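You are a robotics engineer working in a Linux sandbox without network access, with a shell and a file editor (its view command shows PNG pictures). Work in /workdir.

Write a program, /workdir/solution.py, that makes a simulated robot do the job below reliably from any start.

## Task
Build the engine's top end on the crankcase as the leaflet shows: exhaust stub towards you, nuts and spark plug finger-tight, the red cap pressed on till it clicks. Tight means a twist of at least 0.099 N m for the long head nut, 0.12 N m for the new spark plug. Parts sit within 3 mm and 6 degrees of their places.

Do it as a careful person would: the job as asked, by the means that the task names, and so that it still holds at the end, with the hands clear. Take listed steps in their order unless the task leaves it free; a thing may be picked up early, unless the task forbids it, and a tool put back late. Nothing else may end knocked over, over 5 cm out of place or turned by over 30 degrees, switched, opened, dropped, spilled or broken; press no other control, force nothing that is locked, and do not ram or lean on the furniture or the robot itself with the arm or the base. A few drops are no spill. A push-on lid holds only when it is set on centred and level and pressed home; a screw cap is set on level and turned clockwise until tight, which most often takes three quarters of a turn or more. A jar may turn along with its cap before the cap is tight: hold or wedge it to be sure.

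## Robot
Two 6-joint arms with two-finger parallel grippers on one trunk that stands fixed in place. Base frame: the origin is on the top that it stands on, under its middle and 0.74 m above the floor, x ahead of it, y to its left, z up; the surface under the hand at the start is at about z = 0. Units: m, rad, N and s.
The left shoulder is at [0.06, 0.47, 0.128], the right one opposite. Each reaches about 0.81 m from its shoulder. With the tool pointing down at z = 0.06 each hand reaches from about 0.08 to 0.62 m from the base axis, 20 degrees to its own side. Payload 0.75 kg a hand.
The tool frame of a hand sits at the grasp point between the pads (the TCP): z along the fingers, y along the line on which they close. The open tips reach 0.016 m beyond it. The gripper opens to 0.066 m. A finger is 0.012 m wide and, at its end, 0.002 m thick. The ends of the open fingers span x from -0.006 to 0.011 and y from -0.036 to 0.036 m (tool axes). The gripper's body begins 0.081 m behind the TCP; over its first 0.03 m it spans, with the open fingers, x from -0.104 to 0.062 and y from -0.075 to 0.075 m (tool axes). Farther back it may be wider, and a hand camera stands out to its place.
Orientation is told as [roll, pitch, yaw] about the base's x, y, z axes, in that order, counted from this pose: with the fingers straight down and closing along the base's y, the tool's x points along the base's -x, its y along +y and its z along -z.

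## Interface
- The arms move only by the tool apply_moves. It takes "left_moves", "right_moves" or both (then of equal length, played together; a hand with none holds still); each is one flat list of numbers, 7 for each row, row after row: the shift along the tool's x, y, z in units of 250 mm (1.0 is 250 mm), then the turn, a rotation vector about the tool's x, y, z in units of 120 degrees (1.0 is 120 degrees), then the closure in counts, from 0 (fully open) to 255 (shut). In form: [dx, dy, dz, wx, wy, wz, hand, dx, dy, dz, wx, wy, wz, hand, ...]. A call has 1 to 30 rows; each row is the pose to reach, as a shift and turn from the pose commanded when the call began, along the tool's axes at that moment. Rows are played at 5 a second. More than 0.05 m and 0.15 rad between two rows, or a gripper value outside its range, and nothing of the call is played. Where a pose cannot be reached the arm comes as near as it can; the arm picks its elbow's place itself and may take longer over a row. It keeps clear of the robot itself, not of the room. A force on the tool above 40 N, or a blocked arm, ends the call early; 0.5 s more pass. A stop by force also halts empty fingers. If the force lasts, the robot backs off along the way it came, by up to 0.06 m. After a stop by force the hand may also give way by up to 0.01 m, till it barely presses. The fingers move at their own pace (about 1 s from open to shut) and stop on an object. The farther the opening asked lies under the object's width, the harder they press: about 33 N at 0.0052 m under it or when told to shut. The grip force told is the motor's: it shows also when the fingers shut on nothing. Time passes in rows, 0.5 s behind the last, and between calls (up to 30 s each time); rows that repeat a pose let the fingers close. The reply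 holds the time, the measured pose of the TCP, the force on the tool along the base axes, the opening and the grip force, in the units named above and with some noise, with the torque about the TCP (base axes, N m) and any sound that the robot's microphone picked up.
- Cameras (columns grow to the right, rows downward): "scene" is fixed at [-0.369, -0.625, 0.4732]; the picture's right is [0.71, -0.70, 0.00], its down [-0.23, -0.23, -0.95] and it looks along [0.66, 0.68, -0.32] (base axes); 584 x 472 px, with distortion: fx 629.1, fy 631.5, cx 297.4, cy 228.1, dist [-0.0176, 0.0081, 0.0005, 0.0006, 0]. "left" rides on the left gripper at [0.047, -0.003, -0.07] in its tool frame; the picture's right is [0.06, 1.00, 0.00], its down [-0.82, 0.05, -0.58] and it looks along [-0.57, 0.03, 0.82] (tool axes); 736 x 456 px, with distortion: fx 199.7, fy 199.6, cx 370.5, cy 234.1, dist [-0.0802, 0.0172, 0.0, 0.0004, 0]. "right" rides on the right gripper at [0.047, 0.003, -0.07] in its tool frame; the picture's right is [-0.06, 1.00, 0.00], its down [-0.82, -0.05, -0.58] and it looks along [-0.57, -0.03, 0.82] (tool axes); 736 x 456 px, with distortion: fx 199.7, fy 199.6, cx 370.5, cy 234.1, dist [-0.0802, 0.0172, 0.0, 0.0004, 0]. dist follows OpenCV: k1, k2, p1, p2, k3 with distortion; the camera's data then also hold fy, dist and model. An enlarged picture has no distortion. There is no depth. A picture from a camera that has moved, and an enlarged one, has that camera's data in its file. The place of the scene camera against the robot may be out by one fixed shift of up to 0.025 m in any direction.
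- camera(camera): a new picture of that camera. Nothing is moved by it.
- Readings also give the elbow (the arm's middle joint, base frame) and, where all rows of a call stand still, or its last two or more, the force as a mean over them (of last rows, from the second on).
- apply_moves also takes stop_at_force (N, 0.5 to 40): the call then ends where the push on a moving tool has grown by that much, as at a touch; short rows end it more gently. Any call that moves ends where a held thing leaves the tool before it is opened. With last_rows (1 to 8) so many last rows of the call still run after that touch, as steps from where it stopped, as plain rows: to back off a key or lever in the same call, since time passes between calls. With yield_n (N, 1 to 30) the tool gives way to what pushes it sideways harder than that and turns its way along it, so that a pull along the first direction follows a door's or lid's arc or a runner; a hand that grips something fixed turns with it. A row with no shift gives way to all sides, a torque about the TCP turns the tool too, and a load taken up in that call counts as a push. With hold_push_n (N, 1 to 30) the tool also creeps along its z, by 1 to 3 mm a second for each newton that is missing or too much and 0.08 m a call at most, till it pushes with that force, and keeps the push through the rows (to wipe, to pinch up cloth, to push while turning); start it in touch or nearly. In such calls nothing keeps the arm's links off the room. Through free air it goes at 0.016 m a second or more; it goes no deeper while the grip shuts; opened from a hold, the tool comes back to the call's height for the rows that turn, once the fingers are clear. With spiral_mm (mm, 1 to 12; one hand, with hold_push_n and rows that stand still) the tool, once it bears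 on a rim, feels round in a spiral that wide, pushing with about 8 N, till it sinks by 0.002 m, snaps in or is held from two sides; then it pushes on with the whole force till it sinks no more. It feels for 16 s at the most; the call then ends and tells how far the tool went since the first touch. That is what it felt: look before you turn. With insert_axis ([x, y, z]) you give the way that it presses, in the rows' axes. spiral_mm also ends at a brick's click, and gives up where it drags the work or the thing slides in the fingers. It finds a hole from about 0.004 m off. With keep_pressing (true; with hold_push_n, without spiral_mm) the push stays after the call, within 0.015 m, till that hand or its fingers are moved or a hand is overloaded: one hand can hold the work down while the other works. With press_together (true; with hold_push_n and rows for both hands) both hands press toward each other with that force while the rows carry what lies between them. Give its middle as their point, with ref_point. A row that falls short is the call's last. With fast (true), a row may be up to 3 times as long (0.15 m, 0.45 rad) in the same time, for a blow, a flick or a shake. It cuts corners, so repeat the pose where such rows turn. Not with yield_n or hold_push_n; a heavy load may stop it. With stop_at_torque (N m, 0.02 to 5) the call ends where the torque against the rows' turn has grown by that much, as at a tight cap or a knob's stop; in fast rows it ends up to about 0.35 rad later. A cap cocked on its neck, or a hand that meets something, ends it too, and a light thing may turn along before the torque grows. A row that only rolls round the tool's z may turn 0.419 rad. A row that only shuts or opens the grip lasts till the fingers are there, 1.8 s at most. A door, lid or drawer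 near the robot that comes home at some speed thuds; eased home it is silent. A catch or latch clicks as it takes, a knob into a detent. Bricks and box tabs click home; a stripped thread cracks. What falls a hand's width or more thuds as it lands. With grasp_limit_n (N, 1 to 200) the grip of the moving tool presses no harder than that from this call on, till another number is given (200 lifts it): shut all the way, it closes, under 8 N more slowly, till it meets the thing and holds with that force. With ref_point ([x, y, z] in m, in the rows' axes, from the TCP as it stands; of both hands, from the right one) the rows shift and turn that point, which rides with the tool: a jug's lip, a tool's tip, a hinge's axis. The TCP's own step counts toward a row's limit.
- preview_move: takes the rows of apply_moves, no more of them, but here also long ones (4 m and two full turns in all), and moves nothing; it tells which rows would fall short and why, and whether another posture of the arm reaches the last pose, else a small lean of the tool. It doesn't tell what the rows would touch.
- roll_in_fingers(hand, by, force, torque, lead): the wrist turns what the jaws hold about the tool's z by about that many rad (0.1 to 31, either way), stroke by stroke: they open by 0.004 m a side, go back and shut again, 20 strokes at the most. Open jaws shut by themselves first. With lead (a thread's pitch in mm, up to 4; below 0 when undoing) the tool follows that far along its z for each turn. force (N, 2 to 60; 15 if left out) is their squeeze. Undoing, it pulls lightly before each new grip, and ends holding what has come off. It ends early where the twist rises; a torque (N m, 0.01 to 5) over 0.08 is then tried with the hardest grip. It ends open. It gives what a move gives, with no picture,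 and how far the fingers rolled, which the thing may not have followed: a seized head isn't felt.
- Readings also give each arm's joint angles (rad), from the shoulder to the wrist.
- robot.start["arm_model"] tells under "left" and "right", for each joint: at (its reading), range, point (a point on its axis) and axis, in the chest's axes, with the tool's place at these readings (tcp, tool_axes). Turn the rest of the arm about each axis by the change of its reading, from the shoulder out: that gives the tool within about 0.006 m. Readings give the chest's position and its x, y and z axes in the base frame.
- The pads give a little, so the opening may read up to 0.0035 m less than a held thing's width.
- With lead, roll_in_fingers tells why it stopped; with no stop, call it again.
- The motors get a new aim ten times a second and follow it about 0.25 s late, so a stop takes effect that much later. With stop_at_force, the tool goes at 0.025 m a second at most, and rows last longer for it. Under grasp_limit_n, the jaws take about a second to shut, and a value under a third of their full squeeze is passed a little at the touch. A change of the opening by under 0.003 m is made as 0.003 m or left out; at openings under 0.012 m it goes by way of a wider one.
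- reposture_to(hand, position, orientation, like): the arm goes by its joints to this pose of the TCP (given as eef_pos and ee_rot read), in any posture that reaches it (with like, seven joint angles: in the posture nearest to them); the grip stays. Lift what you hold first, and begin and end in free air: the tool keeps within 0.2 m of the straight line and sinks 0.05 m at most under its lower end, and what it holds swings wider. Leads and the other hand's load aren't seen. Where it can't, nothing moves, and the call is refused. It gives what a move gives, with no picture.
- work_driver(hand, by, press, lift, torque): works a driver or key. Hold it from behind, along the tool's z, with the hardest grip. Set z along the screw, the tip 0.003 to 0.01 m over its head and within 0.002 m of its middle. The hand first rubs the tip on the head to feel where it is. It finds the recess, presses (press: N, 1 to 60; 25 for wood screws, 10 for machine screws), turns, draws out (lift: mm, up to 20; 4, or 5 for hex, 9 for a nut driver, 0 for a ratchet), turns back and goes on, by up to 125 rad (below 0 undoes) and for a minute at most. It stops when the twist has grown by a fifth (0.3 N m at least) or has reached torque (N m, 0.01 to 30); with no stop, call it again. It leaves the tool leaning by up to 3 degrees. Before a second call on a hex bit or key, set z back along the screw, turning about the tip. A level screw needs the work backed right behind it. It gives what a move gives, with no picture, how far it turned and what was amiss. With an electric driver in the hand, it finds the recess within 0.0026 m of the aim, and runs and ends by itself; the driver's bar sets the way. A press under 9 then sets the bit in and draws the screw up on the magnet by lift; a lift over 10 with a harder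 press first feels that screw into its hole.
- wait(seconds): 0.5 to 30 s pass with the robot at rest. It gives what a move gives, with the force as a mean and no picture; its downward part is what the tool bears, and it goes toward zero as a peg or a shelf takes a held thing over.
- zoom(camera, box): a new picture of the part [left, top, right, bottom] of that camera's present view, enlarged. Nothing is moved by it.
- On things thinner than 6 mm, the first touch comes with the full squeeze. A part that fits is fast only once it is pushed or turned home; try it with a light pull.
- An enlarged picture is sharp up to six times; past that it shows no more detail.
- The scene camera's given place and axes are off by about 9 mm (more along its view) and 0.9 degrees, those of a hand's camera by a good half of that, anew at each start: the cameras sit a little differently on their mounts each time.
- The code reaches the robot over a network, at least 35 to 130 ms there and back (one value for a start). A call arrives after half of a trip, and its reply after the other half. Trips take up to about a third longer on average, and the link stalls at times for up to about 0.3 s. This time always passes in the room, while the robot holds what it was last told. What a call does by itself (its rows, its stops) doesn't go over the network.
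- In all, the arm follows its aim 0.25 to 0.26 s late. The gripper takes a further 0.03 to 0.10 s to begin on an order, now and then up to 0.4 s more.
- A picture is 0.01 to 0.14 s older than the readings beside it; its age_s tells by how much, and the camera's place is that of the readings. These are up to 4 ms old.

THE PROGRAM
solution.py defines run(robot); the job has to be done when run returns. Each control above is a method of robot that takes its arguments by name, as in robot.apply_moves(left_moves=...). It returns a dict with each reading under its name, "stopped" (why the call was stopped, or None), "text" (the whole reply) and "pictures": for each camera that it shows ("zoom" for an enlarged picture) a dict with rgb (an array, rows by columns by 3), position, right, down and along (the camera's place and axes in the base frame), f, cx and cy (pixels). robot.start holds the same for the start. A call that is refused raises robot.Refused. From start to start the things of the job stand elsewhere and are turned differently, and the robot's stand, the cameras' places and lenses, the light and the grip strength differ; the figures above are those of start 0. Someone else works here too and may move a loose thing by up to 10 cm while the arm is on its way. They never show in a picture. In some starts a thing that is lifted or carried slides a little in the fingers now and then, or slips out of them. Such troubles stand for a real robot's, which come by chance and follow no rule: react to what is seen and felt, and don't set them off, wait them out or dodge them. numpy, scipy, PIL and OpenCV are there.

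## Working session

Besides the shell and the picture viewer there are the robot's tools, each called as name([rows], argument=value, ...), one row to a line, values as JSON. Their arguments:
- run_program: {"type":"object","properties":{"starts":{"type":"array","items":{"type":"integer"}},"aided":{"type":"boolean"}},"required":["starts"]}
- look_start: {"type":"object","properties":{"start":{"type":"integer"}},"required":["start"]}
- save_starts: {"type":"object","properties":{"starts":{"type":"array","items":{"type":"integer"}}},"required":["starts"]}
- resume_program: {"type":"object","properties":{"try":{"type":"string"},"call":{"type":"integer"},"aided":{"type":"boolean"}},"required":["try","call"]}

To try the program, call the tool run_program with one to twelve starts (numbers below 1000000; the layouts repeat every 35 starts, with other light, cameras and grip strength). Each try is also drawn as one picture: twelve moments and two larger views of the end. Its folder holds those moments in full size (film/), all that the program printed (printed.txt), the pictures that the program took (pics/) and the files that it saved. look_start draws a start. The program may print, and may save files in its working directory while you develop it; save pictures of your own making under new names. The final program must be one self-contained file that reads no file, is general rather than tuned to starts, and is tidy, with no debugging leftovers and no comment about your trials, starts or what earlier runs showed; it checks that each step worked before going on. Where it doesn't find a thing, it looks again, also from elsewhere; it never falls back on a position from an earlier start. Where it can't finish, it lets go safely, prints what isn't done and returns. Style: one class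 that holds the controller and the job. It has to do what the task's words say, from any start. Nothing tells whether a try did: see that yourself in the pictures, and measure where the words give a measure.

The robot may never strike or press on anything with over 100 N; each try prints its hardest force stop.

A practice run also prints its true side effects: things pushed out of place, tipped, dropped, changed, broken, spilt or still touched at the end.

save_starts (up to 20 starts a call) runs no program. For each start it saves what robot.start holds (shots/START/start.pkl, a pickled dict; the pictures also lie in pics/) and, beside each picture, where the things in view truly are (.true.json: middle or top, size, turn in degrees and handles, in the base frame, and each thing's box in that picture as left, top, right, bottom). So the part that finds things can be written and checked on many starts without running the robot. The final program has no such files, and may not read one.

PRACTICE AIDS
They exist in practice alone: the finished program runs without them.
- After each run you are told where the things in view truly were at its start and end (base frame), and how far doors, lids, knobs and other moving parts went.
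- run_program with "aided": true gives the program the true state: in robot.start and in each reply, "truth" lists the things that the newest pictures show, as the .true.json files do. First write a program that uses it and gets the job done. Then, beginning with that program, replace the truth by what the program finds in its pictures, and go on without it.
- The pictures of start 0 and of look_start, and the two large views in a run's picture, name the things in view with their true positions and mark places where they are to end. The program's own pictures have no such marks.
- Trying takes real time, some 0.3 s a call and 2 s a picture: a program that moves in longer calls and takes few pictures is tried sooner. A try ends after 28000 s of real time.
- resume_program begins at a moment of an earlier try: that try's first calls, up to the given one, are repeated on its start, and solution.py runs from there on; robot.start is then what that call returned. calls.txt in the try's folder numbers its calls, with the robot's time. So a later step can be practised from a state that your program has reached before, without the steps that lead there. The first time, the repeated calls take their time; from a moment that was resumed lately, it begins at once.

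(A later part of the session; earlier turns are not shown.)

run_program(starts=[0,35,70,105])

```text
start 0: the program ran to its end; ended at 82 s after 71 calls; force stops 0; side effects: none; picture: runs/004_start0/film.png
truly, at the start (base frame, m): grey base gasket middle [0.278, 0.267, 0.016], turned -87.0 degrees; copper head gasket middle [0.417, 0.292, 0.016], turned -96.0 degrees; black cylinder barrel middle [0.407, 0.161, 0.035], turned -60.0 degrees; finned cylinder head middle [0.221, 0.113, 0.015], turned 30.0 degrees; hollow dowel middle [0.28, -0.286, 0.016], turned -11.0 degrees; thick washer middle [0.308, -0.162, 0.021], turned -90.0 degrees; hollow dowel middle [0.507, -0.248, 0.007], turned -25.0 degrees; thick washer middle [0.308, -0.206, 0.021], turned -90.0 degrees; hollow dowel middle [0.149, -0.197, 0.007], turned 147.0 degrees; thick washer middle [0.308, -0.25, 0.021], turned -90.0 degrees; thick washer middle [0.308, -0.294, 0.021], turned -90.0 degrees; long head nut middle [0.196, -0.006, 0.007], turned 144.0 degrees; long head nut middle [0.416, -0.022, 0.007], turned -150.0 degrees; long head nut middle [0.418, -0.271, 0.016], turned -54.0 degrees; long head nut middle [0.494, -0.027, 0.007], turned 122.0 degrees; new spark plug middle [0.171, -0.117, 0.01], turned 60.0 degrees
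truly, at the end (base frame, m): grey base gasket middle [0.278, 0.267, 0.016], turned -87.0 degrees; copper head gasket middle [0.417, 0.292, 0.016], turned -96.0 degrees; black cylinder barrel middle [0.407, 0.161, 0.035], turned -60.0 degrees; finned cylinder head middle [0.221, 0.113, 0.015], turned 30.0 degrees; hollow dowel middle [0.28, -0.286, 0.016], turned -11.0 degrees; thick washer middle [0.308, -0.162, 0.021], turned -90.0 degrees; hollow dowel middle [0.507, -0.248, 0.007], turned -25.0 degrees; thick washer middle [0.308, -0.206, 0.021], turned -90.0 degrees; hollow dowel middle [0.149, -0.197, 0.007], turned 147.0 degrees; thick washer middle [0.308, -0.25, 0.021], turned -90.0 degrees; thick washer middle [0.308, -0.294, 0.021], turned -90.0 degrees; long head nut middle [0.196, -0.006, 0.007], turned 144.0 degrees; long head nut middle [0.416, -0.022, 0.007], turned -150.0 degrees; long head nut middle [0.418, -0.271, 0.016], turned -54.0 degrees; long head nut middle [0.494, -0.027, 0.007], turned 122.0 degrees; new spark plug middle [0.171, -0.117, 0.01], turned 60.0 degrees
0.     0.    -0.001] n=2 t 55.3 wall 0.55 [ 0.288  -0.2153  0.2414] [-0.021, 0.016, 0.002] [1.6, 3.3, -3.7] [0.843, -0.042, 0.0, 1.576, -0.002, 1.634, 0.84] None []
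[ 0.     0.    -0.001] n=2 t 56.3 wall 0.54 [ 0.2875 -0.216   0.2417] [-0.023, 0.018, 0.002] [-3.8, -1.7, -9.3] [0.841, -0.042, 0.0, 1.574, -0.002, 1.637, 0.84] None []
[ 0.     0.    -0.001] n=2 t 57.3 wall 0.54 [ 0.2877 -0.2156  0.2437] [-0.023, 0.018, 0.002] [-3.0, -3.3, -9.4] [0.841, -0.042, 0.0, 1.569, -0.002, 1.642, 0.84] None []
[ 0.     0.    -0.001] n=2 t 58.3 wall 0.92 [ 0.2876 -0.216   0.2441] [-0.023, 0.018, 0.002] [-2.4, -0.9, -9.4] [0.841, -0.042, 0.0, 1.567, -0.002, 1.644, 0.84] None []
[ 0.     0.    -0.001] n=2 t 59.3 wall 0.55 [ 0.2878 -0.2158  0.2464] [-0.021, 0.016, 0.002] [-4.0, -3.0, -10.3] [0.841, -0.042, 0.0, 1.56, -0.002, 1.649, 0.84] None []
[ 0.     0.    -0.001] n=2 t 60.3 wall 0.53 [ 0.2874 -0.2162  0.2473] [-0.021, 0.016, 0.002] [-3.0, -3.2, -8.9] [0.841, -0.042, 0.0, 1.559, -0.002, 1.655, 0.84] None []
[ 0.     0.    -0.001] n=2 t 61.3 wall 0.55 [ 0.2876 -0.2161  0.2489] [-0.021, 0.016, 0.002] [-3.4, -3.8, -10.2] [0.841, -0.044, 0.0, 1.553, -0.002, 1.658, 0.838] None []
[ 0.     0.    -0.001] n=2 t 62.3 wall 0.51 [ 0.2874 -0.2162  0.2493] [-0.021, 0.016, 0.0] [-2.1, -1.6, -8.7] [0.841, -0.044, 0.0, 1.552, -0.002, 1.66, 0.84] None []
[ 0.     0.    -0.001] n=2 t 63.3 wall 0.50 [ 0.2877 -0.2165  0.2497] [-0.021, 0.016, 0.0] [-0.7, -1.6, -7.2] [0.841, -0.044, 0.0, 1.55, -0.002, 1.66, 0.84] None []
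[ 0.     0.    -0.001] n=2 t 64.2 wall 0.82 [ 0.2873 -0.2169  0.2509] [-0.023, 0.016, 0.0] [-3.4, -3.3, -10.1] [0.841, -0.044, 0.0, 1.546, -0.002, 1.665, 0.84] None []
[0 0 0] n=30 t 70.8 wall 3.15 [ 0.2879 -0.2165  0.2531] [-0.017, 0.012, 0.0] [-0.4, -0.1, -5.7] [0.841, -0.045, 0.0, 1.541, -0.002, 1.667, 0.838] None []
wait t 81.4 wall 5.29 [ 0.2879 -0.2164  0.2546] [-0.014, 0.01, 0.0] [0.6, 0.7, -0.8] [0.84, -0.047, 0.0, 1.538, -0.002, 1.669, 0.838] None []
cam 1.2210588455200195 dict_keys(['stopped', 'text', 'taken', 'pictures']) taken
zoom 0.7904415130615234 5.53 times; it has an f, cx and cy of its own (454, 736, 3)
cam 0.7875752449035645 dict_keys(['stopped', 'text', 'taken', 'pictures']) taken
zoom 0.5318524837493896 5.53 times; it has an f, cx and cy of its own (454, 736, 3)
0.1557178497314453 right hand would fall short: row 1 (row 1: the arm would meet the other arm; short by 0.21 m and 0.0 rad; no clear posture reaches the last pose from here)
1798756766.2484498

start 35: the program ran to its end; ended at 80 s after 71 calls; force stops 0; side effects: none; picture: runs/004_start35/film.png
truly, at the start (base frame, m): grey base gasket middle [0.278, 0.267, 0.016], turned -87.0 degrees; copper head gasket middle [0.417, 0.292, 0.016], turned -96.0 degrees; black cylinder barrel middle [0.407, 0.161, 0.035], turned -61.0 degrees; finned cylinder head middle [0.221, 0.113, 0.015], turned 29.0 degrees; hollow dowel middle [0.28, -0.286, 0.016], turned -11.0 degrees; thick washer middle [0.308, -0.162, 0.021], turned -90.0 degrees; hollow dowel middle [0.507, -0.248, 0.007], turned -25.0 degrees; thick washer middle [0.308, -0.206, 0.021], turned -90.0 degrees; hollow dowel middle [0.149, -0.197, 0.007], turned 147.0 degrees; thick washer middle [0.308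, -0.25, 0.021], turned -90.0 degrees; hollow dowel middle [0.365, 0.035, 0.007], turned -58.0 degrees; thick washer middle [0.308, -0.294, 0.021], turned -90.0 degrees; long head nut middle [0.196, -0.006, 0.007], turned 144.0 degrees; long head nut middle [0.416, -0.022, 0.007], turned -150.0 degrees; long head nut middle [0.418, -0.271, 0.016], turned -54.0 degrees; long head nut middle [0.494, -0.027, 0.007], turned 122.0 degrees
truly, at the end (base frame, m): grey base gasket middle [0.278, 0.267, 0.016], turned -87.0 degrees; copper head gasket middle [0.417, 0.292, 0.016], turned -96.0 degrees; black cylinder barrel middle [0.407, 0.161, 0.035], turned -61.0 degrees; finned cylinder head middle [0.221, 0.113, 0.015], turned 29.0 degrees; hollow dowel middle [0.28, -0.286, 0.016], turned -11.0 degrees; thick washer middle [0.308, -0.162, 0.021], turned -90.0 degrees; hollow dowel middle [0.507, -0.248, 0.007], turned -25.0 degrees; thick washer middle [0.308, -0.206, 0.021], turned -90.0 degrees; hollow dowel middle [0.149, -0.197, 0.007], turned 147.0 degrees; thick washer middle [0.308, -0.25, 0.021], turned -90.0 degrees; hollow dowel middle [0.365, 0.035, 0.007], turned -58.0 degrees; thick washer middle [0.308, -0.294, 0.021], turned -90.0 degrees; long head nut middle [0.196, -0.006, 0.007], turned 144.0 degrees; long head nut middle [0.416, -0.022, 0.007], turned -150.0 degrees; long head nut middle [0.418, -0.271, 0.016], turned -54.0 degrees; long head nut middle [0.494, -0.027, 0.007], turned 122.0 degrees
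 0.     0.    -0.001] n=2 t 53.5 wall 0.58 [ 0.3021 -0.1961  0.2624] [-0.025, 0.019, 0.0] [-1.0, -0.5, -7.7] [0.848, 0.047, 0.0, 1.398, -0.002, 1.726, 0.846] None []
[ 0.     0.    -0.001] n=2 t 54.4 wall 0.52 [ 0.3019 -0.1966  0.2638] [-0.025, 0.019, 0.0] [-1.4, -2.3, -9.5] [0.848, 0.047, 0.0, 1.395, -0.002, 1.731, 0.846] None []
[ 0.     0.    -0.001] n=2 t 55.4 wall 0.53 [ 0.302  -0.1965  0.2648] [-0.022, 0.017, 0.0] [-2.0, -3.3, -9.9] [0.848, 0.047, 0.0, 1.391, -0.002, 1.731, 0.846] None []
[ 0.     0.    -0.001] n=2 t 56.3 wall 0.56 [ 0.3021 -0.1962  0.2662] [-0.021, 0.016, 0.0] [-3.1, -3.4, -9.0] [0.848, 0.047, 0.0, 1.386, -0.002, 1.735, 0.846] None []
[ 0.     0.    -0.001] n=2 t 57.3 wall 0.52 [ 0.302  -0.1965  0.2685] [-0.021, 0.016, 0.0] [-3.9, -4.6, -10.3] [0.848, 0.047, 0.0, 1.379, -0.002, 1.742, 0.846] None []
[ 0.     0.    -0.001] n=2 t 58.3 wall 0.93 [ 0.302  -0.1964  0.2689] [-0.019, 0.014, 0.0] [-2.2, -3.4, -8.7] [0.848, 0.047, 0.0, 1.379, -0.002, 1.742, 0.846] None []
[ 0.     0.    -0.001] n=2 t 59.2 wall 0.53 [ 0.3016 -0.1967  0.2696] [-0.021, 0.016, 0.0] [-3.1, -3.3, -9.2] [0.848, 0.045, 0.0, 1.377, -0.002, 1.745, 0.846] None []
[ 0.     0.    -0.001] n=2 t 60.2 wall 0.54 [ 0.3013 -0.1968  0.2704] [-0.021, 0.016, 0.0] [-2.6, -2.9, -9.9] [0.848, 0.045, 0.0, 1.375, -0.002, 1.749, 0.846] None []
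[ 0.     0.    -0.001] n=2 t 61.2 wall 0.55 [ 0.3014 -0.1969  0.2721] [-0.019, 0.014, 0.0] [-3.6, -4.3, -9.7] [0.848, 0.045, 0.0, 1.368, -0.002, 1.752, 0.846] None []
[ 0.     0.    -0.001] n=2 t 62.1 wall 0.54 [ 0.3009 -0.1973  0.2732] [-0.021, 0.016, 0.0] [-3.5, -4.7, -10.4] [0.848, 0.045, 0.0, 1.365, -0.002, 1.758, 0.846] None []
[0 0 0] n=30 t 68.7 wall 3.30 [ 0.3013 -0.197   0.2753] [-0.016, 0.012, 0.0] [-0.5, -0.3, -3.8] [0.848, 0.044, 0.0, 1.36, -0.002, 1.759, 0.846] None []
wait t 79.3 wall 5.52 [ 0.301  -0.1973  0.277 ] [-0.014, 0.009, 0.0] [1.4, 1.4, -0.8] [0.848, 0.042, 0.0, 1.358, -0.002, 1.759, 0.846] None []
cam 1.4621305465698242 dict_keys(['stopped', 'text', 'taken', 'pictures']) taken
zoom 0.7567558288574219 5.53 times; it has an f, cx and cy of its own (454, 736, 3)
cam 0.8203206062316895 dict_keys(['stopped', 'text', 'taken', 'pictures']) taken
zoom 0.7670731544494629 5.53 times; it has an f, cx and cy of its own (454, 736, 3)
0.1391913890838623 right hand would fall short: row 1 (row 1: joint 5 at its end (1 is at the shoulder); short by 0.218 m and 0.0 rad; no clear posture reaches the last pose from here)
1798756767.7040505

start 70: the program ran to its end; ended at 83 s after 71 calls; force stops 0; side effects: none; picture: runs/004_start70/film.png
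truly, at the start (base frame, m): grey base gasket middle [0.278, 0.267, 0.016], turned -87.0 degrees; copper head gasket middle [0.417, 0.292, 0.016], turned -96.0 degrees; black cylinder barrel middle [0.407, 0.161, 0.035], turned -61.0 degrees; finned cylinder head middle [0.221, 0.113, 0.015], turned 29.0 degrees; hollow dowel middle [0.28, -0.286, 0.016], turned -11.0 degrees; thick washer middle [0.308, -0.162, 0.021], turned -90.0 degrees; hollow dowel middle [0.507, -0.248, 0.007], turned -25.0 degrees; thick washer middle [0.308, -0.206, 0.021], turned -90.0 degrees; hollow dowel middle [0.149, -0.197, 0.007], turned 147.0 degrees; thick washer middle [0.308, -0.25, 0.021], turned -90.0 degrees; hollow dowel middle [0.365, 0.035, 0.007], turned -58.0 degrees; thick washer middle [0.308, -0.294, 0.021], turned -90.0 degrees; long head nut middle [0.196, -0.006, 0.007], turned 144.0 degrees; long head nut middle [0.416, -0.022, 0.007], turned -150.0 degrees; long head nut middle [0.418, -0.271, 0.016], turned -54.0 degrees; long head nut middle [0.494, -0.027, 0.007], turned 122.0 degrees
truly, at the end (base frame, m): grey base gasket middle [0.278, 0.267, 0.016], turned -87.0 degrees; copper head gasket middle [0.417, 0.292, 0.016], turned -96.0 degrees; black cylinder barrel middle [0.407, 0.161, 0.035], turned -61.0 degrees; finned cylinder head middle [0.221, 0.113, 0.015], turned 29.0 degrees; hollow dowel middle [0.28, -0.286, 0.016], turned -11.0 degrees; thick washer middle [0.308, -0.162, 0.021], turned -90.0 degrees; hollow dowel middle [0.507, -0.248, 0.007], turned -25.0 degrees; thick washer middle [0.308, -0.206, 0.021], turned -90.0 degrees; hollow dowel middle [0.149, -0.197, 0.007], turned 147.0 degrees; thick washer middle [0.308, -0.25,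 0.021], turned -90.0 degrees; hollow dowel middle [0.365, 0.035, 0.007], turned -58.0 degrees; thick washer middle [0.308, -0.294, 0.021], turned -90.0 degrees; long head nut middle [0.196, -0.006, 0.007], turned 144.0 degrees; long head nut middle [0.416, -0.022, 0.007], turned -150.0 degrees; long head nut middle [0.418, -0.271, 0.016], turned -54.0 degrees; long head nut middle [0.494, -0.027, 0.007], turned 122.0 degrees
5] None []
[ 0.     0.    -0.001] n=2 t 56.0 wall 0.51 [ 0.3093 -0.2905  0.2443] [-0.011, 0.014, -0.002] [3.5, 2.0, -2.5] [0.625, -0.159, 0.0, 1.696, 0.0, 1.623, 0.625] None []
[ 0.     0.    -0.001] n=2 t 57.0 wall 0.92 [ 0.3086 -0.2909  0.2443] [-0.012, 0.017, -0.002] [-2.3, -2.0, -8.8] [0.625, -0.161, 0.0, 1.696, 0.0, 1.628, 0.625] None []
[ 0.     0.    -0.001] n=2 t 58.0 wall 0.53 [ 0.3085 -0.291   0.2447] [-0.012, 0.017, -0.002] [-2.9, -1.6, -8.9] [0.623, -0.161, 0.0, 1.695, 0.0, 1.628, 0.625] None []
[ 0.     0.    -0.001] n=2 t 59.0 wall 0.54 [ 0.3084 -0.2912  0.2461] [-0.014, 0.017, -0.002] [-2.9, -2.4, -9.2] [0.623, -0.161, 0.0, 1.691, 0.0, 1.634, 0.625] None []
[ 0.     0.    -0.001] n=2 t 60.0 wall 0.56 [ 0.3084 -0.2914  0.2469] [-0.014, 0.017, -0.002] [-3.9, -2.2, -9.4] [0.623, -0.161, 0.0, 1.688, 0.0, 1.637, 0.625] None []
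[ 0.     0.    -0.001] n=2 t 61.2 wall 0.57 [ 0.3084 -0.2914  0.2482] [-0.014, 0.017, -0.002] [-3.5, -2.3, -9.9] [0.623, -0.161, 0.0, 1.684, 0.0, 1.641, 0.623] None []
[ 0.     0.    -0.001] n=2 t 62.2 wall 0.80 [ 0.3083 -0.2913  0.2493] [-0.014, 0.017, -0.002] [-3.8, -2.8, -9.6] [0.623, -0.161, 0.0, 1.681, 0.0, 1.644, 0.623] None []
[ 0.     0.    -0.001] n=2 t 63.2 wall 0.55 [ 0.3083 -0.2911  0.2503] [-0.012, 0.018, -0.002] [-4.7, -2.5, -9.1] [0.623, -0.161, 0.0, 1.677, 0.0, 1.648, 0.623] None []
[ 0.     0.    -0.001] n=2 t 64.2 wall 0.54 [ 0.3083 -0.2911  0.2507] [-0.012, 0.018, -0.002] [-3.6, -2.2, -8.8] [0.623, -0.161, 0.0, 1.677, 0.0, 1.648, 0.623] None []
[ 0.     0.    -0.001] n=2 t 65.2 wall 0.54 [ 0.3081 -0.2915  0.2522] [-0.012, 0.018, -0.002] [-3.8, -2.3, -9.7] [0.623, -0.162, 0.0, 1.672, 0.0, 1.653, 0.623] None []
[0 0 0] n=30 t 71.8 wall 3.10 [ 0.3086 -0.2911  0.2539] [-0.009, 0.012, -0.002] [-1.5, -0.9, -3.8] [0.623, -0.162, 0.0, 1.667, 0.0, 1.655, 0.623] None []
wait t 82.4 wall 5.43 [ 0.3091 -0.2913  0.2553] [-0.007, 0.01, -0.002] [-0.2, 1.0, -1.2] [0.623, -0.164, 0.0, 1.663, 0.0, 1.655, 0.623] None []
cam 1.1894583702087402 dict_keys(['stopped', 'text', 'taken', 'pictures']) taken
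zoom 0.6970338821411133 5.53 times; it has an f, cx and cy of its own (454, 736, 3)
cam 0.7111401557922363 dict_keys(['stopped', 'text', 'taken', 'pictures']) taken
zoom 0.5833694934844971 5.53 times; it has an f, cx and cy of its own (454, 736, 3)
0.15849566459655762 right hand would fall short: row 1 (row 1: the arm is stretched; short by 0.11 m and 0.0 rad; no clear posture reaches the last pose from here)
1798756766.5575414

start 105: the program ran to its end; ended at 80 s after 71 calls; force stops 0; side effects: none; picture: runs/004_start105/film.png
truly, at the start (base frame, m): grey base gasket middle [0.278, 0.267, 0.016], turned -87.0 degrees; copper head gasket middle [0.417, 0.292, 0.016], turned -96.0 degrees; black cylinder barrel middle [0.407, 0.161, 0.035], turned -60.0 degrees; finned cylinder head middle [0.221, 0.113, 0.015], turned 30.0 degrees; hollow dowel middle [0.28, -0.286, 0.016], turned -11.0 degrees; thick washer middle [0.308, -0.162, 0.021], turned -90.0 degrees; hollow dowel middle [0.507, -0.248, 0.007], turned -25.0 degrees; thick washer middle [0.308, -0.206, 0.021], turned -90.0 degrees; hollow dowel middle [0.149, -0.197, 0.007], turned 147.0 degrees; thick washer middle [0.308, -0.25, 0.021], turned -90.0 degrees; hollow dowel middle [0.365, 0.035, 0.007], turned -58.0 degrees; thick washer middle [0.308, -0.294, 0.021], turned -90.0 degrees; long head nut middle [0.196, -0.006, 0.007], turned 144.0 degrees; long head nut middle [0.416, -0.022, 0.007], turned -150.0 degrees; long head nut middle [0.418, -0.271, 0.016], turned -54.0 degrees; long head nut middle [0.494, -0.027, 0.007], turned 122.0 degrees
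truly, at the end (base frame, m): grey base gasket middle [0.278, 0.267, 0.016], turned -87.0 degrees; copper head gasket middle [0.417, 0.292, 0.016], turned -96.0 degrees; black cylinder barrel middle [0.407, 0.161, 0.035], turned -60.0 degrees; finned cylinder head middle [0.221, 0.113, 0.015], turned 30.0 degrees; hollow dowel middle [0.28, -0.286, 0.016], turned -11.0 degrees; thick washer middle [0.308, -0.162, 0.021], turned -90.0 degrees; hollow dowel middle [0.507, -0.248, 0.007], turned -25.0 degrees; thick washer middle [0.308, -0.206, 0.021], turned -90.0 degrees; hollow dowel middle [0.149, -0.197, 0.007], turned 147.0 degrees; thick washer middle [0.308, -0.25, 0.021], turned -90.0 degrees; hollow dowel middle [0.365, 0.035, 0.007], turned -58.0 degrees; thick washer middle [0.308, -0.294, 0.021], turned -90.0 degrees; long head nut middle [0.196, -0.006, 0.007], turned 144.0 degrees; long head nut middle [0.416, -0.022, 0.007], turned -150.0 degrees; long head nut middle [0.418, -0.271, 0.016], turned -54.0 degrees; long head nut middle [0.494, -0.027, 0.007], turned 122.0 degrees
.     0.    -0.001] n=2 t 53.7 wall 0.50 [ 0.2951 -0.2063  0.2427] [-0.017, 0.01, 0.001] [2.3, 2.9, -3.1] [0.845, -0.007, 0.0, 1.531, -0.003, 1.637, 0.841] None []
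[ 0.     0.    -0.001] n=2 t 54.7 wall 0.48 [ 0.2946 -0.2068  0.2429] [-0.02, 0.012, 0.002] [0.3, 1.5, -5.4] [0.845, -0.007, 0.0, 1.531, -0.003, 1.641, 0.841] None []
[ 0.     0.    -0.001] n=2 t 55.6 wall 0.50 [ 0.2945 -0.2067  0.2429] [-0.02, 0.012, 0.002] [-1.3, -0.2, -6.5] [0.845, -0.007, 0.0, 1.531, -0.003, 1.642, 0.841] None []
[ 0.     0.    -0.001] n=2 t 56.6 wall 0.53 [ 0.294  -0.2072  0.2438] [-0.021, 0.014, 0.002] [-2.6, -2.5, -9.4] [0.845, -0.007, 0.0, 1.529, -0.003, 1.646, 0.841] None []
[ 0.     0.    -0.001] n=2 t 57.6 wall 0.53 [ 0.2939 -0.2072  0.2442] [-0.021, 0.014, 0.002] [-2.9, -3.4, -8.9] [0.845, -0.007, 0.0, 1.527, -0.003, 1.648, 0.841] None []
[ 0.     0.    -0.001] n=2 t 58.5 wall 0.87 [ 0.2938 -0.2075  0.246 ] [-0.021, 0.014, 0.002] [-2.8, -2.6, -9.5] [0.845, -0.009, 0.0, 1.522, -0.003, 1.655, 0.841] None []
[ 0.     0.    -0.001] n=2 t 59.5 wall 0.54 [ 0.2941 -0.2072  0.2474] [-0.019, 0.012, 0.002] [-3.1, -3.9, -9.4] [0.845, -0.009, 0.0, 1.517, -0.003, 1.656, 0.841] None []
[ 0.     0.    -0.001] n=2 t 60.5 wall 0.52 [ 0.2939 -0.2073  0.2491] [-0.019, 0.012, 0.002] [-4.5, -3.2, -8.8] [0.845, -0.009, 0.0, 1.511, -0.003, 1.662, 0.841] None []
[ 0.     0.    -0.001] n=2 t 61.5 wall 0.50 [ 0.294  -0.2076  0.25  ] [-0.019, 0.012, 0.002] [-4.5, -4.0, -8.9] [0.845, -0.009, 0.0, 1.51, -0.003, 1.665, 0.841] None []
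[ 0.     0.    -0.001] n=2 t 62.4 wall 0.50 [ 0.2943 -0.2075  0.2516] [-0.018, 0.011, 0.002] [-4.3, -4.1, -9.1] [0.845, -0.009, 0.0, 1.504, -0.003, 1.667, 0.841] None []
[0 0 0] n=30 t 69.0 wall 3.24 [ 0.2944 -0.2071  0.2534] [-0.014, 0.007, 0.002] [0.3, 2.2, -1.7] [0.845, -0.01, 0.0, 1.499, -0.003, 1.669, 0.841] None []
wait t 79.6 wall 5.28 [ 0.2948 -0.2074  0.2546] [-0.012, 0.005, 0.002] [1.6, 2.8, -0.1] [0.843, -0.012, 0.0, 1.497, -0.003, 1.67, 0.841] None []
cam 1.0517902374267578 dict_keys(['stopped', 'text', 'taken', 'pictures']) taken
zoom 0.5635464191436768 5.53 times; it has an f, cx and cy of its own (454, 736, 3)
cam 0.7449038028717041 dict_keys(['stopped', 'text', 'taken', 'pictures']) taken
zoom 0.6367082595825195 5.53 times; it has an f, cx and cy of its own (454, 736, 3)
0.13237476348876953 right hand would fall short: row 1 (row 1: the arm is stretched; short by 0.185 m and 0.0 rad; no clear posture reaches the last pose from here)
1798756764.441425
```

```bash
cd /workdir; ls runs; head -72 runs/004_start0/printed.txt | cut -c1-260 | sed 's/wall [0-9.]* //; s/None \[\]//' | awk 'NR<30 || NR%2==0'
```

```text
001_start0
004_start0
004_start105
004_start35
004_start70
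/workdir/runs/004_start0 ['.link', 'solution.py', 'printed.txt', 'pics'] True 2 1798756715.5549607
[0 0 0] n=1 t 0.8 [ 0.2835 -0.2122  0.293 ] [-0.009, 0.007, 0.002] [-0.8, -0.7, -1.5] [0.857, -0.031, 0.0, 1.391, 0.0, 1.794, 0.853] 
t: 0.8
left_eef_pos: [0.2847, 0.0596, 0.2904]
left_ee_rot: [0.01, 0.005, -0.002]
left_ft_force: [6.6, -13.7, 10.0]
left_mean force: [5.98, -10.48, 8.99]
left_wrist_torque: [0.32, 0.1, 0.02]
left_opening: 0.0661
left_finger_force: 0.0
left_joint angles: [1.07, 0.52, 0.0, 0.599, 0.0, 2.037, 1.068]
left_elbow: [0.1559, 0.2939, 0.3591]
right_eef_pos: [0.2835, -0.2122, 0.293]
right_ee_rot: [-0.009, 0.007, 0.002]
right_ft_force: [-0.8, -0.7, -1.5]
right_mean force: [-0.19, -1.06, -1.34]
right_wrist_torque: [0.13, -0.05, 0.0]
right_opening: 0.0661
right_finger_force: 0.0
right_joint angles: [0.857, -0.031, 0.0, 1.391, 0.0, 1.794, 0.853]
right_elbow: [0.0931, -0.4321, 0.43]
right joints allow a turn about the tool's z of: [2.094, -3.84]
chest position: [-0.0, 0.0, 0.1279]
chest axes: [[1.0, 0.0, 0.0], [0.0, 1.0, 0.0], [0.0, 0.0, 1.0]]
{'stopped': None, 't': 0.8, 'left_eef_pos': [0.2847, 0.0596, 0.2904], 'left_ee_rot': [0.01, 0.005, -0.002], 'left_ft_force': [6.6, -13.7, 10.0], 'left_mean force': [5.98, -10.48, 8.99], 'left_wrist_torque': [0.32, 0.1, 0.02], 'left_opening': 0.0661, 'left_fing
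[0 0 0] n=3 t 2.0 [ 0.2835 -0.2122  0.293 ] [-0.009, 0.007, 0.002] [-0.9, -1.6, -2.2] [0.857, -0.031, 0.0, 1.389, 0.0, 1.794, 0.853] 
[0.   0.   0.04] n=3 t 3.2 [ 0.2856 -0.2103  0.2473] [-0.023, 0.018, 0.0] [12.2, 12.4, 8.1] [0.855, -0.031, 0.0, 1.545, 0.0, 1.656, 0.853] 
[0 0 0] n=3 t 4.4 [ 0.2855 -0.2104  0.2472] [-0.023, 0.018, 0.0] [10.9, 12.1, 6.8] [0.855, -0.031, 0.0, 1.546, 0.0, 1.656, 0.853] 
[0.001 0.    0.   ] n=2 t 5.4 [ 0.2847 -0.2106  0.2472] [-0.021, 0.017, 0.002] [11.4, 12.7, 7.5] [0.857, -0.033, 0.0, 1.548, 0.0, 1.656, 0.855] 
[0.001 0.    0.   ] n=2 t 6.4 [ 0.2843 -0.2105  0.2471] [-0.023, 0.017, 0.002] [9.8, 11.0, 5.6] [0.859, -0.035, 0.0, 1.548, 0.0, 1.656, 0.855] 
[0.001 0.    0.   ] n=2 t 8.4 [ 0.2823 -0.2097  0.2478] [-0.021, 0.016, 0.002] [10.8, 12.3, 6.1] [0.864, -0.038, 0.0, 1.552, 0.0, 1.656, 0.862] 
[0.001 0.    0.   ] n=2 t 10.4 [ 0.2809 -0.2101  0.2482] [-0.021, 0.016, 0.002] [12.1, 12.3, 8.1] [0.867, -0.044, 0.0, 1.555, 0.0, 1.656, 0.864] 
[0.001 0.    0.   ] n=2 t 12.4 [ 0.2786 -0.211   0.2482] [-0.021, 0.016, 0.002] [11.6, 12.2, 7.0] [0.871, -0.049, 0.0, 1.562, -0.002, 1.655, 0.867] 
[-0.001  0.     0.   ] n=2 t 14.4 [ 0.2783 -0.2109  0.2482] [-0.021, 0.016, 0.002] [3.9, 4.1, -0.3] [0.871, -0.051, 0.0, 1.562, -0.002, 1.655, 0.867] 
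[-0.001  0.     0.   ] n=2 t 16.4 [ 0.2791 -0.2116  0.2488] [-0.019, 0.014, 0.0] [-1.0, 1.3, -3.8] [0.869, -0.051, 0.0, 1.562, -0.002, 1.655, 0.867] 
[-0.001  0.     0.   ] n=2 t 18.3 [ 0.2804 -0.2125  0.2493] [-0.018, 0.014, 0.002] [-2.9, -2.2, -5.8] [0.864, -0.051, 0.0, 1.562, -0.002, 1.655, 0.86] 
[-0.001  0.     0.   ] n=2 t 20.3 [ 0.2815 -0.2129  0.2506] [-0.016, 0.01, 0.002] [-6.7, -7.2, -9.2] [0.86, -0.052, 0.0, 1.559, -0.002, 1.655, 0.859] 
[-0.001  0.     0.   ] n=2 t 22.3 [ 0.2838 -0.2135  0.2518] [-0.012, 0.007, 0.002] [-8.4, -7.1, -9.3] [0.853, -0.052, 0.0, 1.553, -0.002, 1.655, 0.852] 
[-0.001  0.     0.   ] n=2 t 24.3 [ 0.2841 -0.2133  0.2523] [-0.01, 0.007, 0.002] [-7.0, -6.5, -6.6] [0.853, -0.052, 0.0, 1.552, -0.002, 1.655, 0.852] 
[0.    0.001 0.   ] n=2 t 26.3 [ 0.285  -0.2126  0.254 ] [-0.007, 0.003, 0.002] [-10.2, -11.6, -9.6] [0.853, -0.051, 0.0, 1.546, -0.002, 1.655, 0.852] 
[0.    0.001 0.   ] n=2 t 28.3 [ 0.2859 -0.2117  0.2532] [-0.007, 0.003, 0.002] [-7.5, -10.8, -8.1] [0.853, -0.045, 0.0, 1.541, -0.002, 1.655, 0.852] 
[0.    0.001 0.   ] n=2 t 30.3 [ 0.2867 -0.2089  0.2541] [-0.006, 0.002, 0.003] [-9.7, -11.1, -10.5] [0.857, -0.04, 0.0, 1.531, -0.002, 1.656, 0.853] 
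[0.    0.001 0.   ] n=2 t 32.4 [ 0.2861 -0.207   0.2541] [-0.006, 0.002, 0.002] [-8.7, -12.9, -10.9] [0.862, -0.035, 0.0, 1.527, -0.002, 1.656, 0.859] 
[ 0.    -0.001  0.   ] n=2 t 34.3 [ 0.2861 -0.2069  0.2545] [-0.006, 0.002, 0.002] [-2.0, -0.3, 0.6] [0.862, -0.035, 0.0, 1.525, -0.002, 1.658, 0.859] 
[ 0.    -0.001  0.   ] n=2 t 36.3 [ 0.2865 -0.2075  0.2542] [-0.006, 0.002, 0.002] [-2.0, 0.2, 0.2] [0.859, -0.035, 0.0, 1.525, -0.002, 1.658, 0.857] 
[ 0.    -0.001  0.   ] n=2 t 38.3 [ 0.2871 -0.2082  0.2538] [-0.007, 0.004, 0.002] [5.2, 6.8, 7.0] [0.857, -0.035, 0.0, 1.527, -0.002, 1.658, 0.855] 
[ 0.    -0.001  0.   ] n=2 t 40.3 [ 0.2879 -0.2102  0.2524] [-0.011, 0.007, 0.002] [6.5, 8.5, 6.2] [0.852, -0.035, 0.0, 1.532, -0.002, 1.658, 0.85] 
[ 0.    -0.001  0.   ] n=2 t 42.3 [ 0.2884 -0.2122  0.2506] [-0.016, 0.011, 0.002] [8.3, 11.0, 6.3] [0.846, -0.037, 0.0, 1.539, -0.002, 1.656, 0.845] 
[ 0.    -0.001  0.   ] n=2 t 44.3 [ 0.288  -0.2139  0.2487] [-0.02, 0.014, 0.002] [9.3, 13.1, 8.4] [0.845, -0.037, 0.0, 1.546, -0.002, 1.656, 0.841] 
[0.    0.    0.001] n=2 t 46.3 [ 0.2883 -0.214   0.2476] [-0.02, 0.014, 0.002] [6.1, 10.2, 6.6] [0.843, -0.038, 0.0, 1.55, -0.002, 1.653, 0.841] 
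[0.    0.    0.001] n=2 t 48.3 [ 0.2887 -0.2136  0.246 ] [-0.018, 0.012, 0.002] [8.0, 11.0, 8.2] [0.843, -0.038, 0.0, 1.557, -0.002, 1.644, 0.841] 
```

```bash
cd /workdir
cat > dlib.py <<'E'
import time, pickle, numpy as np
from scipy.spatial.transform import Rotation as Rot, Slerp
DOWN=np.diag([-1.,1,-1])
SG={'left':-1.,'right':1.}
def rz(a): c,s=np.cos(a),np.sin(a); return np.array([[c,-s,0],[s,c,0],[0,0,1.]])
def ry(a): c,s=np.cos(a),np.sin(a); return np.array([[c,0,s],[0,1.,0],[-s,0,c]])
def rx(a): c,s=np.cos(a),np.sin(a); return np.array([[1.,0,0],[0,c,-s],[0,s,c]])
def T(R=np.eye(3),p=(0,0,0)):
    M=np.eye(4);M[:3,:3]=R;M[:3,3]=p;return M
def inv(M): return T(M[:3,:3].T,-M[:3,:3].T@M[:3,3])
def rv(R): return Rot.from_matrix(R).as_rotvec()
def ex(v): return Rot.from_rotvec(v).as_matrix()
def angles(h,r):
    q=np.array(r[h+'_joint angles'])[[0,1,3,4,5,6]]; s=SG[h]; return q*[s,1,1,s,1,s]
def chain(h,a):
    S=np.array([.06,-.47*SG[h],.128]);R1=rz(a[0]);R2=R1@ry(a[1]);E=S+R2@[.06,0,.3];R3=R2@ry(a[2]);W=E+R3[:,2]*.3
    R4=R3@rz(a[3]);R5=R4@ry(a[4]);R6=R5@rz(a[5])
    return T(R6,W+R5[:,2]*.2),np.array([S,S,E,W,W,W]),np.array([[0,0,1.],R1[:,1],R1[:,1],R3[:,2],R4[:,1],R5[:,2]])
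def fk(h,a): return chain(h,a)[0]
def jac(h,a):
    M,P,A=chain(h,a); return np.vstack([np.cross(A,M[:3,3]-P).T,A.T])
LO=np.array([-3.05,-1.81,.035,-3.05,-1.83,-3.05]);HI=np.array([3.05,1.22,3.1,3.05,2.199,3.05])
def ik(h,M,near=None):
    S=np.array([.06,-.47*SG[h],.128]);W=M[:3,3]-M[:3,2]*.2-S
    r=np.hypot(W[0],W[1]);d=np.linalg.norm(W);L=np.hypot(.06,.3);b=np.arctan2(.06,.3)
    c=(d*d-L*L-.09)/(2*L*.3)
    if abs(c)>1: return None
    e=np.arccos(c);a1=np.arctan2(W[1],W[0]);a2=np.arctan2(r,W[2])-np.arctan2(.3*np.sin(e),L+.3*c)-b;a3=e+b
    Q=(rz(a1)@ry(a2+a3)).T@M[:3,:3]
    best=None
    for s in (1,-1):
        a=np.array([a1,a2,a3,np.arctan2(s*Q[1,2],s*Q[0,2]),s*np.arccos(np.clip(Q[2,2],-1,1)),np.arctan2(s*Q[2,1],-s*Q[2,0])])
        cost=np.abs(a-(near if near is not None else np.array([0,0,0,0,1.5,0])))[3:].sum()
        if best is None or cost<best[0]: best=(cost,a)
    return best[1]
def pose(h,r): return T(Rot.from_euler('xyz',r[h+'_ee_rot']).as_matrix()@DOWN,r[h+'_eef_pos'])
def campose(p): return T(np.array([p['right'],p['down'],p['along']]).T,p['position'])
def between(A,B,n):
    w=rv(A[:3,:3].T@B[:3,:3]); return [T(A[:3,:3]@ex(w*k/n),A[:3,3]+(B[:3,3]-A[:3,3])*k/n) for k in range(1,n+1)]
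class Dev:
    def __init__(s,robot):
        s.r=robot;s.last=robot.start;s.cmd={h:pose(h,s.last) for h in SG};s.grip={h:0 for h in SG};s.log=[];s.n=0
        s.f=open('log.txt','w')
    def say(s,*a): print(*a,file=s.f,flush=True)
    def rec(s,kind,r,**k):
        s.n+=1
        d={x:y for x,y in r.items() if x!='pictures'}
        d.update(kind=kind,n=s.n,cmd={h:s.cmd[h].copy() for h in SG},**k)
        if 'pictures' in r: d['pics']={c:{x:y for x,y in p.items() if x!='rgb'} for c,p in r['pictures'].items()}
        if 't' in r: s.last=r
        else: d['reading']={x:y for x,y in s.last.items() if x not in('pictures','text')}
        s.log.append(d)
    def save(s): pickle.dump(s.log,open('log.pkl','wb'))
    def play(s,h,poses,grip=None,**k):
        if grip is not None: s.grip[h]=grip
        for i in range(0,len(poses),30):
            flat=[]
            for M in poses[i:i+30]:
                D=inv(s.cmd[h])@M; flat+=list(D[:3,3]/.25)+list(rv(D[:3,:3])/np.radians(120))+[s.grip[h]]
            r=s.r.apply_moves(**{h+'_moves':[float(x) for x in flat]},**k); s.cmd[h]=poses[i:i+30][-1]
            s.rec('move',r,hand=h)
            if r['stopped']:
                s.say('STOP',s.n,r['stopped']); s.cmd[h]=pose(h,r); break
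        return r
    def path(s,h,M,step=.04,turn=.14):
        A=s.cmd[h];n=int(max(np.linalg.norm(A[:3,3]-M[:3,3])/step,np.linalg.norm(rv(A[:3,:3].T@M[:3,:3]))/turn))+1
        return between(A,M,n)
    def go(s,h,M,grip=None,hold=1,step=.04,**k): return s.play(h,s.path(h,M,step)+[M]*hold,grip,**k)
    def cam(s,c,tag=''):
        r=s.r.camera(camera=c);s.rec('cam',r,cam=c,tag=tag);return r['pictures'][c]
    def zoom(s,c,box,tag=''):
        r=s.r.zoom(camera=c,box=[int(b) for b in box]);s.rec('zoom',r,cam=c,tag=tag);return r['pictures']['zoom']
    def wait(s,t):
        r=s.r.wait(seconds=t);s.rec('wait',r);return r
E
cat > solution.py <<'E'
import sys; sys.path.insert(0,'/workdir')
from dlib import *
def run(robot):
    d=Dev(robot); rng=np.random.default_rng(1)
    for h in SG: d.go(h,T(DOWN,[.3,-.47*SG[h],.3]))
    for h in SG:
        sg=SG[h]; k=0
        while k<36:
            y=-sg*rng.uniform(0.02,.42); x=rng.uniform(.18,.42)
            z=rng.uniform(.25,.33) if abs(y)<.25 or k%2 else rng.uniform(.15,.25)
            head=np.arctan2(y+.47*sg,x-.06)
            tilt=rng.uniform(0,.5) if k<24 else rng.uniform(.7,1.5)
            if k>=24: z=max(z,.25)
            az=head+rng.uniform(-1,1)*(2 if k<24 else .8)
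            R=rz(az)@ry(-tilt)@rz(-az)@rz(head+rng.uniform(-1.8,1.8) if k<24 else az+np.pi*(k%2)*.8*sg+rng.uniform(-.4,.4))@DOWN
            M=T(R,[x,y,z]); a=ik(h,M)
            if a is None or (a<LO+.1).any() or (a>HI-.1).any() or a[2]<.45 or a[4]<.3: continue
            a0=ik(h,d.cmd[h])
            n=int(np.abs(a-a0).max()/.07)+2
            P=[fk(h,a0+(a-a0)*i/n) for i in range(1,n+1)]
            if min(p[2,3]-(.23 if abs(p[1,3])<.22 else .13) for p in P)<0 or max(p[0,3] for p in P)>.47: continue
            if max(np.linalg.norm(rv(A[:3,:3].T@B[:3,:3])) for A,B in zip([d.cmd[h]]+P,P))>.148:
                n=int(n*2); P=[fk(h,a0+(a-a0)*i/n) for i in range(1,n+1)]
            try: d.play(h,P+[M]*2)
            except robot.Refused as e: d.say('refused',e); continue
            d.cam(h,'raw')
            if k%3==0:
                amp=np.array([.012,.015,.025,.02,.03,.02])
                rows=[]
                for i in range(10): rows+=[fk(h,a+amp*(-1)**i*(1-i/10))]*2
                d.play(h,rows+[M]*2); d.cam(h,'dither')
            k+=1
        a0=ik(h,d.cmd[h]);a=ik(h,T(DOWN,[.3,-.47*SG[h],.3]));n=int(np.abs(a-a0).max()/.04)+2
        d.play(h,[fk(h,a0+(a-a0)*i/n) for i in range(1,n+1)])
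    d.save()
E
python3 -c "
from dlib import *
for s in range(4):
  st=pickle.load(open(f'shots/{s}/start.pkl','rb'))
  for h in SG:
    a=angles(h,st);M=pose(h,st);D=inv(fk(h,a))@M;print(np.round(D[:3,3]*1e3,2),np.round(rv(D[:3,:3]),4),np.round(ik(h,M)-a,4))
    C=inv(M)@campose(st['pictures'][h]);print('   ',np.round(C[:3,3],4),np.round(rv(C[:3,:3]),4))
"
```

```text
[ 0.09  0.27 -0.09] [-0.0003  0.0005  0.    ] [ 0.0003 -0.0011  0.0015 -0.0004  0.      0.0001]
    [ 0.0477 -0.0026 -0.0696] [-0.4928 -0.4625  1.4576]
[ 0.02 -0.28 -0.39] [-0.0004 -0.0011  0.002 ] [-0.0001 -0.0012 -0.     -0.0006  0.0001  0.0017]
    [ 0.0473  0.0038 -0.0697] [-0.4715 -0.4989  1.5737]
[ 0.5   0.54 -0.69] [-0.0001 -0.0021  0.    ] [-0.0004 -0.003   0.0009  0.0014  0.0005 -0.0001]
    [ 0.0472 -0.002  -0.0694] [-0.4893 -0.4614  1.4584]
[ 0.15 -0.1   0.06] [ 0.0001 -0.0004  0.0014] [-0.0003 -0.0008  0.0009 -0.0001 -0.0005  0.001 ]
    [ 0.0467  0.0037 -0.0694] [-0.4692 -0.498   1.5734]
[ 0.42  0.2  -0.6 ] [ 0.0009 -0.0007  0.    ] [-0.0007 -0.0018  0.0007  0.0001  0.     -0.0006]
    [ 0.0468 -0.0026 -0.0698] [-0.4886 -0.4619  1.4593]
[-0.17 -0.53  0.03] [0.0011 0.0002 0.002 ] [-0.001  -0.0004  0.0006 -0.0006  0.0008  0.0008]
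    [ 0.0466  0.0031 -0.0696] [-0.4677 -0.4982  1.5742]
[ 0.27  0.46 -0.29] [-0.0006 -0.0005  0.    ] [-0.0002 -0.0015  0.0008  0.0008  0.0008  0.    ]
    [ 0.0472 -0.0023 -0.0698] [-0.4895 -0.4614  1.4603]
[ 0.36 -0.2  -0.09] [0.0001 0.0006 0.0013] [-0.0007 -0.0007  0.0002 -0.0001  0.001   0.0006]
    [ 0.0463  0.0031 -0.0693] [-0.4696 -0.4974  1.5741]
```

run_program(starts=[0,35,14])

```text
start 0: the program ran to its end; ended at 613 s after 227 calls; force stops 0; side effects: none; picture: runs/005_start0/film.png
truly, at the start (base frame, m): grey base gasket middle [0.278, 0.267, 0.016], turned -87.0 degrees; copper head gasket middle [0.417, 0.292, 0.016], turned -96.0 degrees; black cylinder barrel middle [0.407, 0.161, 0.035], turned -60.0 degrees; finned cylinder head middle [0.221, 0.113, 0.015], turned 30.0 degrees; hollow dowel middle [0.28, -0.286, 0.016], turned -11.0 degrees; thick washer middle [0.308, -0.162, 0.021], turned -90.0 degrees; hollow dowel middle [0.507, -0.248, 0.007], turned -25.0 degrees; thick washer middle [0.308, -0.206, 0.021], turned -90.0 degrees; hollow dowel middle [0.149, -0.197, 0.007], turned 147.0 degrees; thick washer middle [0.308, -0.25, 0.021], turned -90.0 degrees; thick washer middle [0.308, -0.294, 0.021], turned -90.0 degrees; long head nut middle [0.196, -0.006, 0.007], turned 144.0 degrees; long head nut middle [0.416, -0.022, 0.007], turned -150.0 degrees; long head nut middle [0.418, -0.271, 0.016], turned -54.0 degrees; long head nut middle [0.494, -0.027, 0.007], turned 122.0 degrees; new spark plug middle [0.171, -0.117, 0.01], turned 60.0 degrees
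truly, at the end (base frame, m): grey base gasket middle [0.278, 0.267, 0.016], turned -87.0 degrees; copper head gasket middle [0.417, 0.292, 0.016], turned -96.0 degrees; black cylinder barrel middle [0.407, 0.161, 0.035], turned -60.0 degrees; finned cylinder head middle [0.221, 0.113, 0.015], turned 30.0 degrees; hollow dowel middle [0.28, -0.286, 0.016], turned -11.0 degrees; thick washer middle [0.308, -0.162, 0.021], turned -90.0 degrees; thick washer middle [0.308, -0.206, 0.021], turned -90.0 degrees; hollow dowel middle [0.149, -0.197, 0.007], turned 147.0 degrees; thick washer middle [0.308, -0.25, 0.021], turned -90.0 degrees; hollow dowel middle [0.365, 0.035, 0.007], turned -58.0 degrees; thick washer middle [0.308, -0.294, 0.021], turned -90.0 degrees; long head nut middle [0.196, -0.006, 0.007], turned 144.0 degrees; long head nut middle [0.416, -0.022, 0.007], turned -150.0 degrees; long head nut middle [0.418, -0.271, 0.016], turned -54.0 degrees; long head nut middle [0.494, -0.027, 0.007], turned 122.0 degrees; new spark plug middle [0.171, -0.117, 0.01], turned 60.0 degrees

start 35: the program ran to its end; ended at 607 s after 227 calls; force stops 0; side effects: none; picture: runs/005_start35/film.png
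truly, at the start (base frame, m): grey base gasket middle [0.278, 0.267, 0.016], turned -87.0 degrees; copper head gasket middle [0.417, 0.292, 0.016], turned -96.0 degrees; black cylinder barrel middle [0.407, 0.161, 0.035], turned -61.0 degrees; finned cylinder head middle [0.221, 0.113, 0.015], turned 29.0 degrees; hollow dowel middle [0.28, -0.286, 0.016], turned -11.0 degrees; thick washer middle [0.308, -0.162, 0.021], turned -90.0 degrees; hollow dowel middle [0.507, -0.248, 0.007], turned -25.0 degrees; thick washer middle [0.308, -0.206, 0.021], turned -90.0 degrees; hollow dowel middle [0.149, -0.197, 0.007], turned 147.0 degrees; thick washer middle [0.308, -0.25, 0.021], turned -90.0 degrees; hollow dowel middle [0.365, 0.035, 0.007], turned -58.0 degrees; thick washer middle [0.308, -0.294, 0.021], turned -90.0 degrees; long head nut middle [0.196, -0.006, 0.007], turned 144.0 degrees; long head nut middle [0.416, -0.022, 0.007], turned -150.0 degrees; long head nut middle [0.418, -0.271, 0.016], turned -54.0 degrees; long head nut middle [0.494, -0.027, 0.007], turned 122.0 degrees
truly, at the end (base frame, m): grey base gasket middle [0.278, 0.267, 0.016], turned -87.0 degrees; copper head gasket middle [0.417, 0.292, 0.016], turned -96.0 degrees; black cylinder barrel middle [0.407, 0.161, 0.035], turned -61.0 degrees; finned cylinder head middle [0.221, 0.113, 0.015], turned 29.0 degrees; hollow dowel middle [0.28, -0.286, 0.016], turned -11.0 degrees; thick washer middle [0.308, -0.162, 0.021], turned -90.0 degrees; hollow dowel middle [0.507, -0.248, 0.007], turned -25.0 degrees; thick washer middle [0.308, -0.206, 0.021], turned -90.0 degrees; hollow dowel middle [0.149, -0.197, 0.007], turned 147.0 degrees; thick washer middle [0.308, -0.25,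 0.021], turned -90.0 degrees; hollow dowel middle [0.365, 0.035, 0.007], turned -58.0 degrees; thick washer middle [0.308, -0.294, 0.021], turned -90.0 degrees; long head nut middle [0.196, -0.006, 0.007], turned 144.0 degrees; long head nut middle [0.416, -0.022, 0.007], turned -150.0 degrees; long head nut middle [0.418, -0.271, 0.016], turned -54.0 degrees; long head nut middle [0.494, -0.027, 0.007], turned 122.0 degrees

start 14: the program ran to its end; ended at 605 s after 227 calls; force stops 0; side effects: none; picture: runs/005_start14/film.png
truly, at the start (base frame, m): grey base gasket middle [0.129, 0.285, 0.016], turned -94.0 degrees; copper head gasket middle [0.414, 0.33, 0.016], turned -85.0 degrees; black cylinder barrel middle [0.355, 0.189, 0.035], turned 128.0 degrees; finned cylinder head middle [0.352, 0.054, 0.015], turned -71.0 degrees; hollow dowel middle [0.098, -0.081, 0.007], turned 147.0 degrees; thick washer middle [0.258, -0.112, 0.021], turned -90.0 degrees; hollow dowel middle [0.256, 0.188, 0.007], turned 44.0 degrees; thick washer middle [0.258, -0.156, 0.021], turned -90.0 degrees; hollow dowel middle [0.18, 0.086, 0.005], turned 72.0 degrees; thick washer middle [0.258, -0.2, 0.021], turned -90.0 degrees; hollow dowel middle [0.137, -0.176, 0.007], turned -65.0 degrees; thick washer middle [0.258, -0.244, 0.021], turned -90.0 degrees; long head nut middle [0.26, -0.341, 0.007], turned 94.0 degrees; long head nut middle [0.147, 0.053, 0.007], turned 131.0 degrees; long head nut middle [0.361, -0.326, 0.007], turned -89.0 degrees; long head nut middle [0.108, -0.318, 0.007], turned 64.0 degrees
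truly, at the end (base frame, m): grey base gasket middle [0.129, 0.285, 0.016], turned -94.0 degrees; copper head gasket middle [0.414, 0.33, 0.016], turned -85.0 degrees; black cylinder barrel middle [0.355, 0.189, 0.035], turned 128.0 degrees; finned cylinder head middle [0.352, 0.054, 0.015], turned -71.0 degrees; hollow dowel middle [0.098, -0.081, 0.007], turned 147.0 degrees; thick washer middle [0.258, -0.112, 0.021], turned -90.0 degrees; hollow dowel middle [0.256, 0.188, 0.007], turned 44.0 degrees; thick washer middle [0.258, -0.156, 0.021], turned -90.0 degrees; hollow dowel middle [0.18, 0.086, 0.005], turned 72.0 degrees; thick washer middle [0.258, -0.2, 0.021], turned -90.0 degrees; hollow dowel middle [0.137, -0.176, 0.007], turned -65.0 degrees; thick washer middle [0.258, -0.244, 0.021], turned -90.0 degrees; long head nut middle [0.26, -0.341, 0.007], turned 94.0 degrees; long head nut middle [0.147, 0.053, 0.007], turned 131.0 degrees; long head nut middle [0.361, -0.326, 0.007], turned -89.0 degrees; long head nut middle [0.108, -0.318, 0.007], turned 64.0 degrees
```

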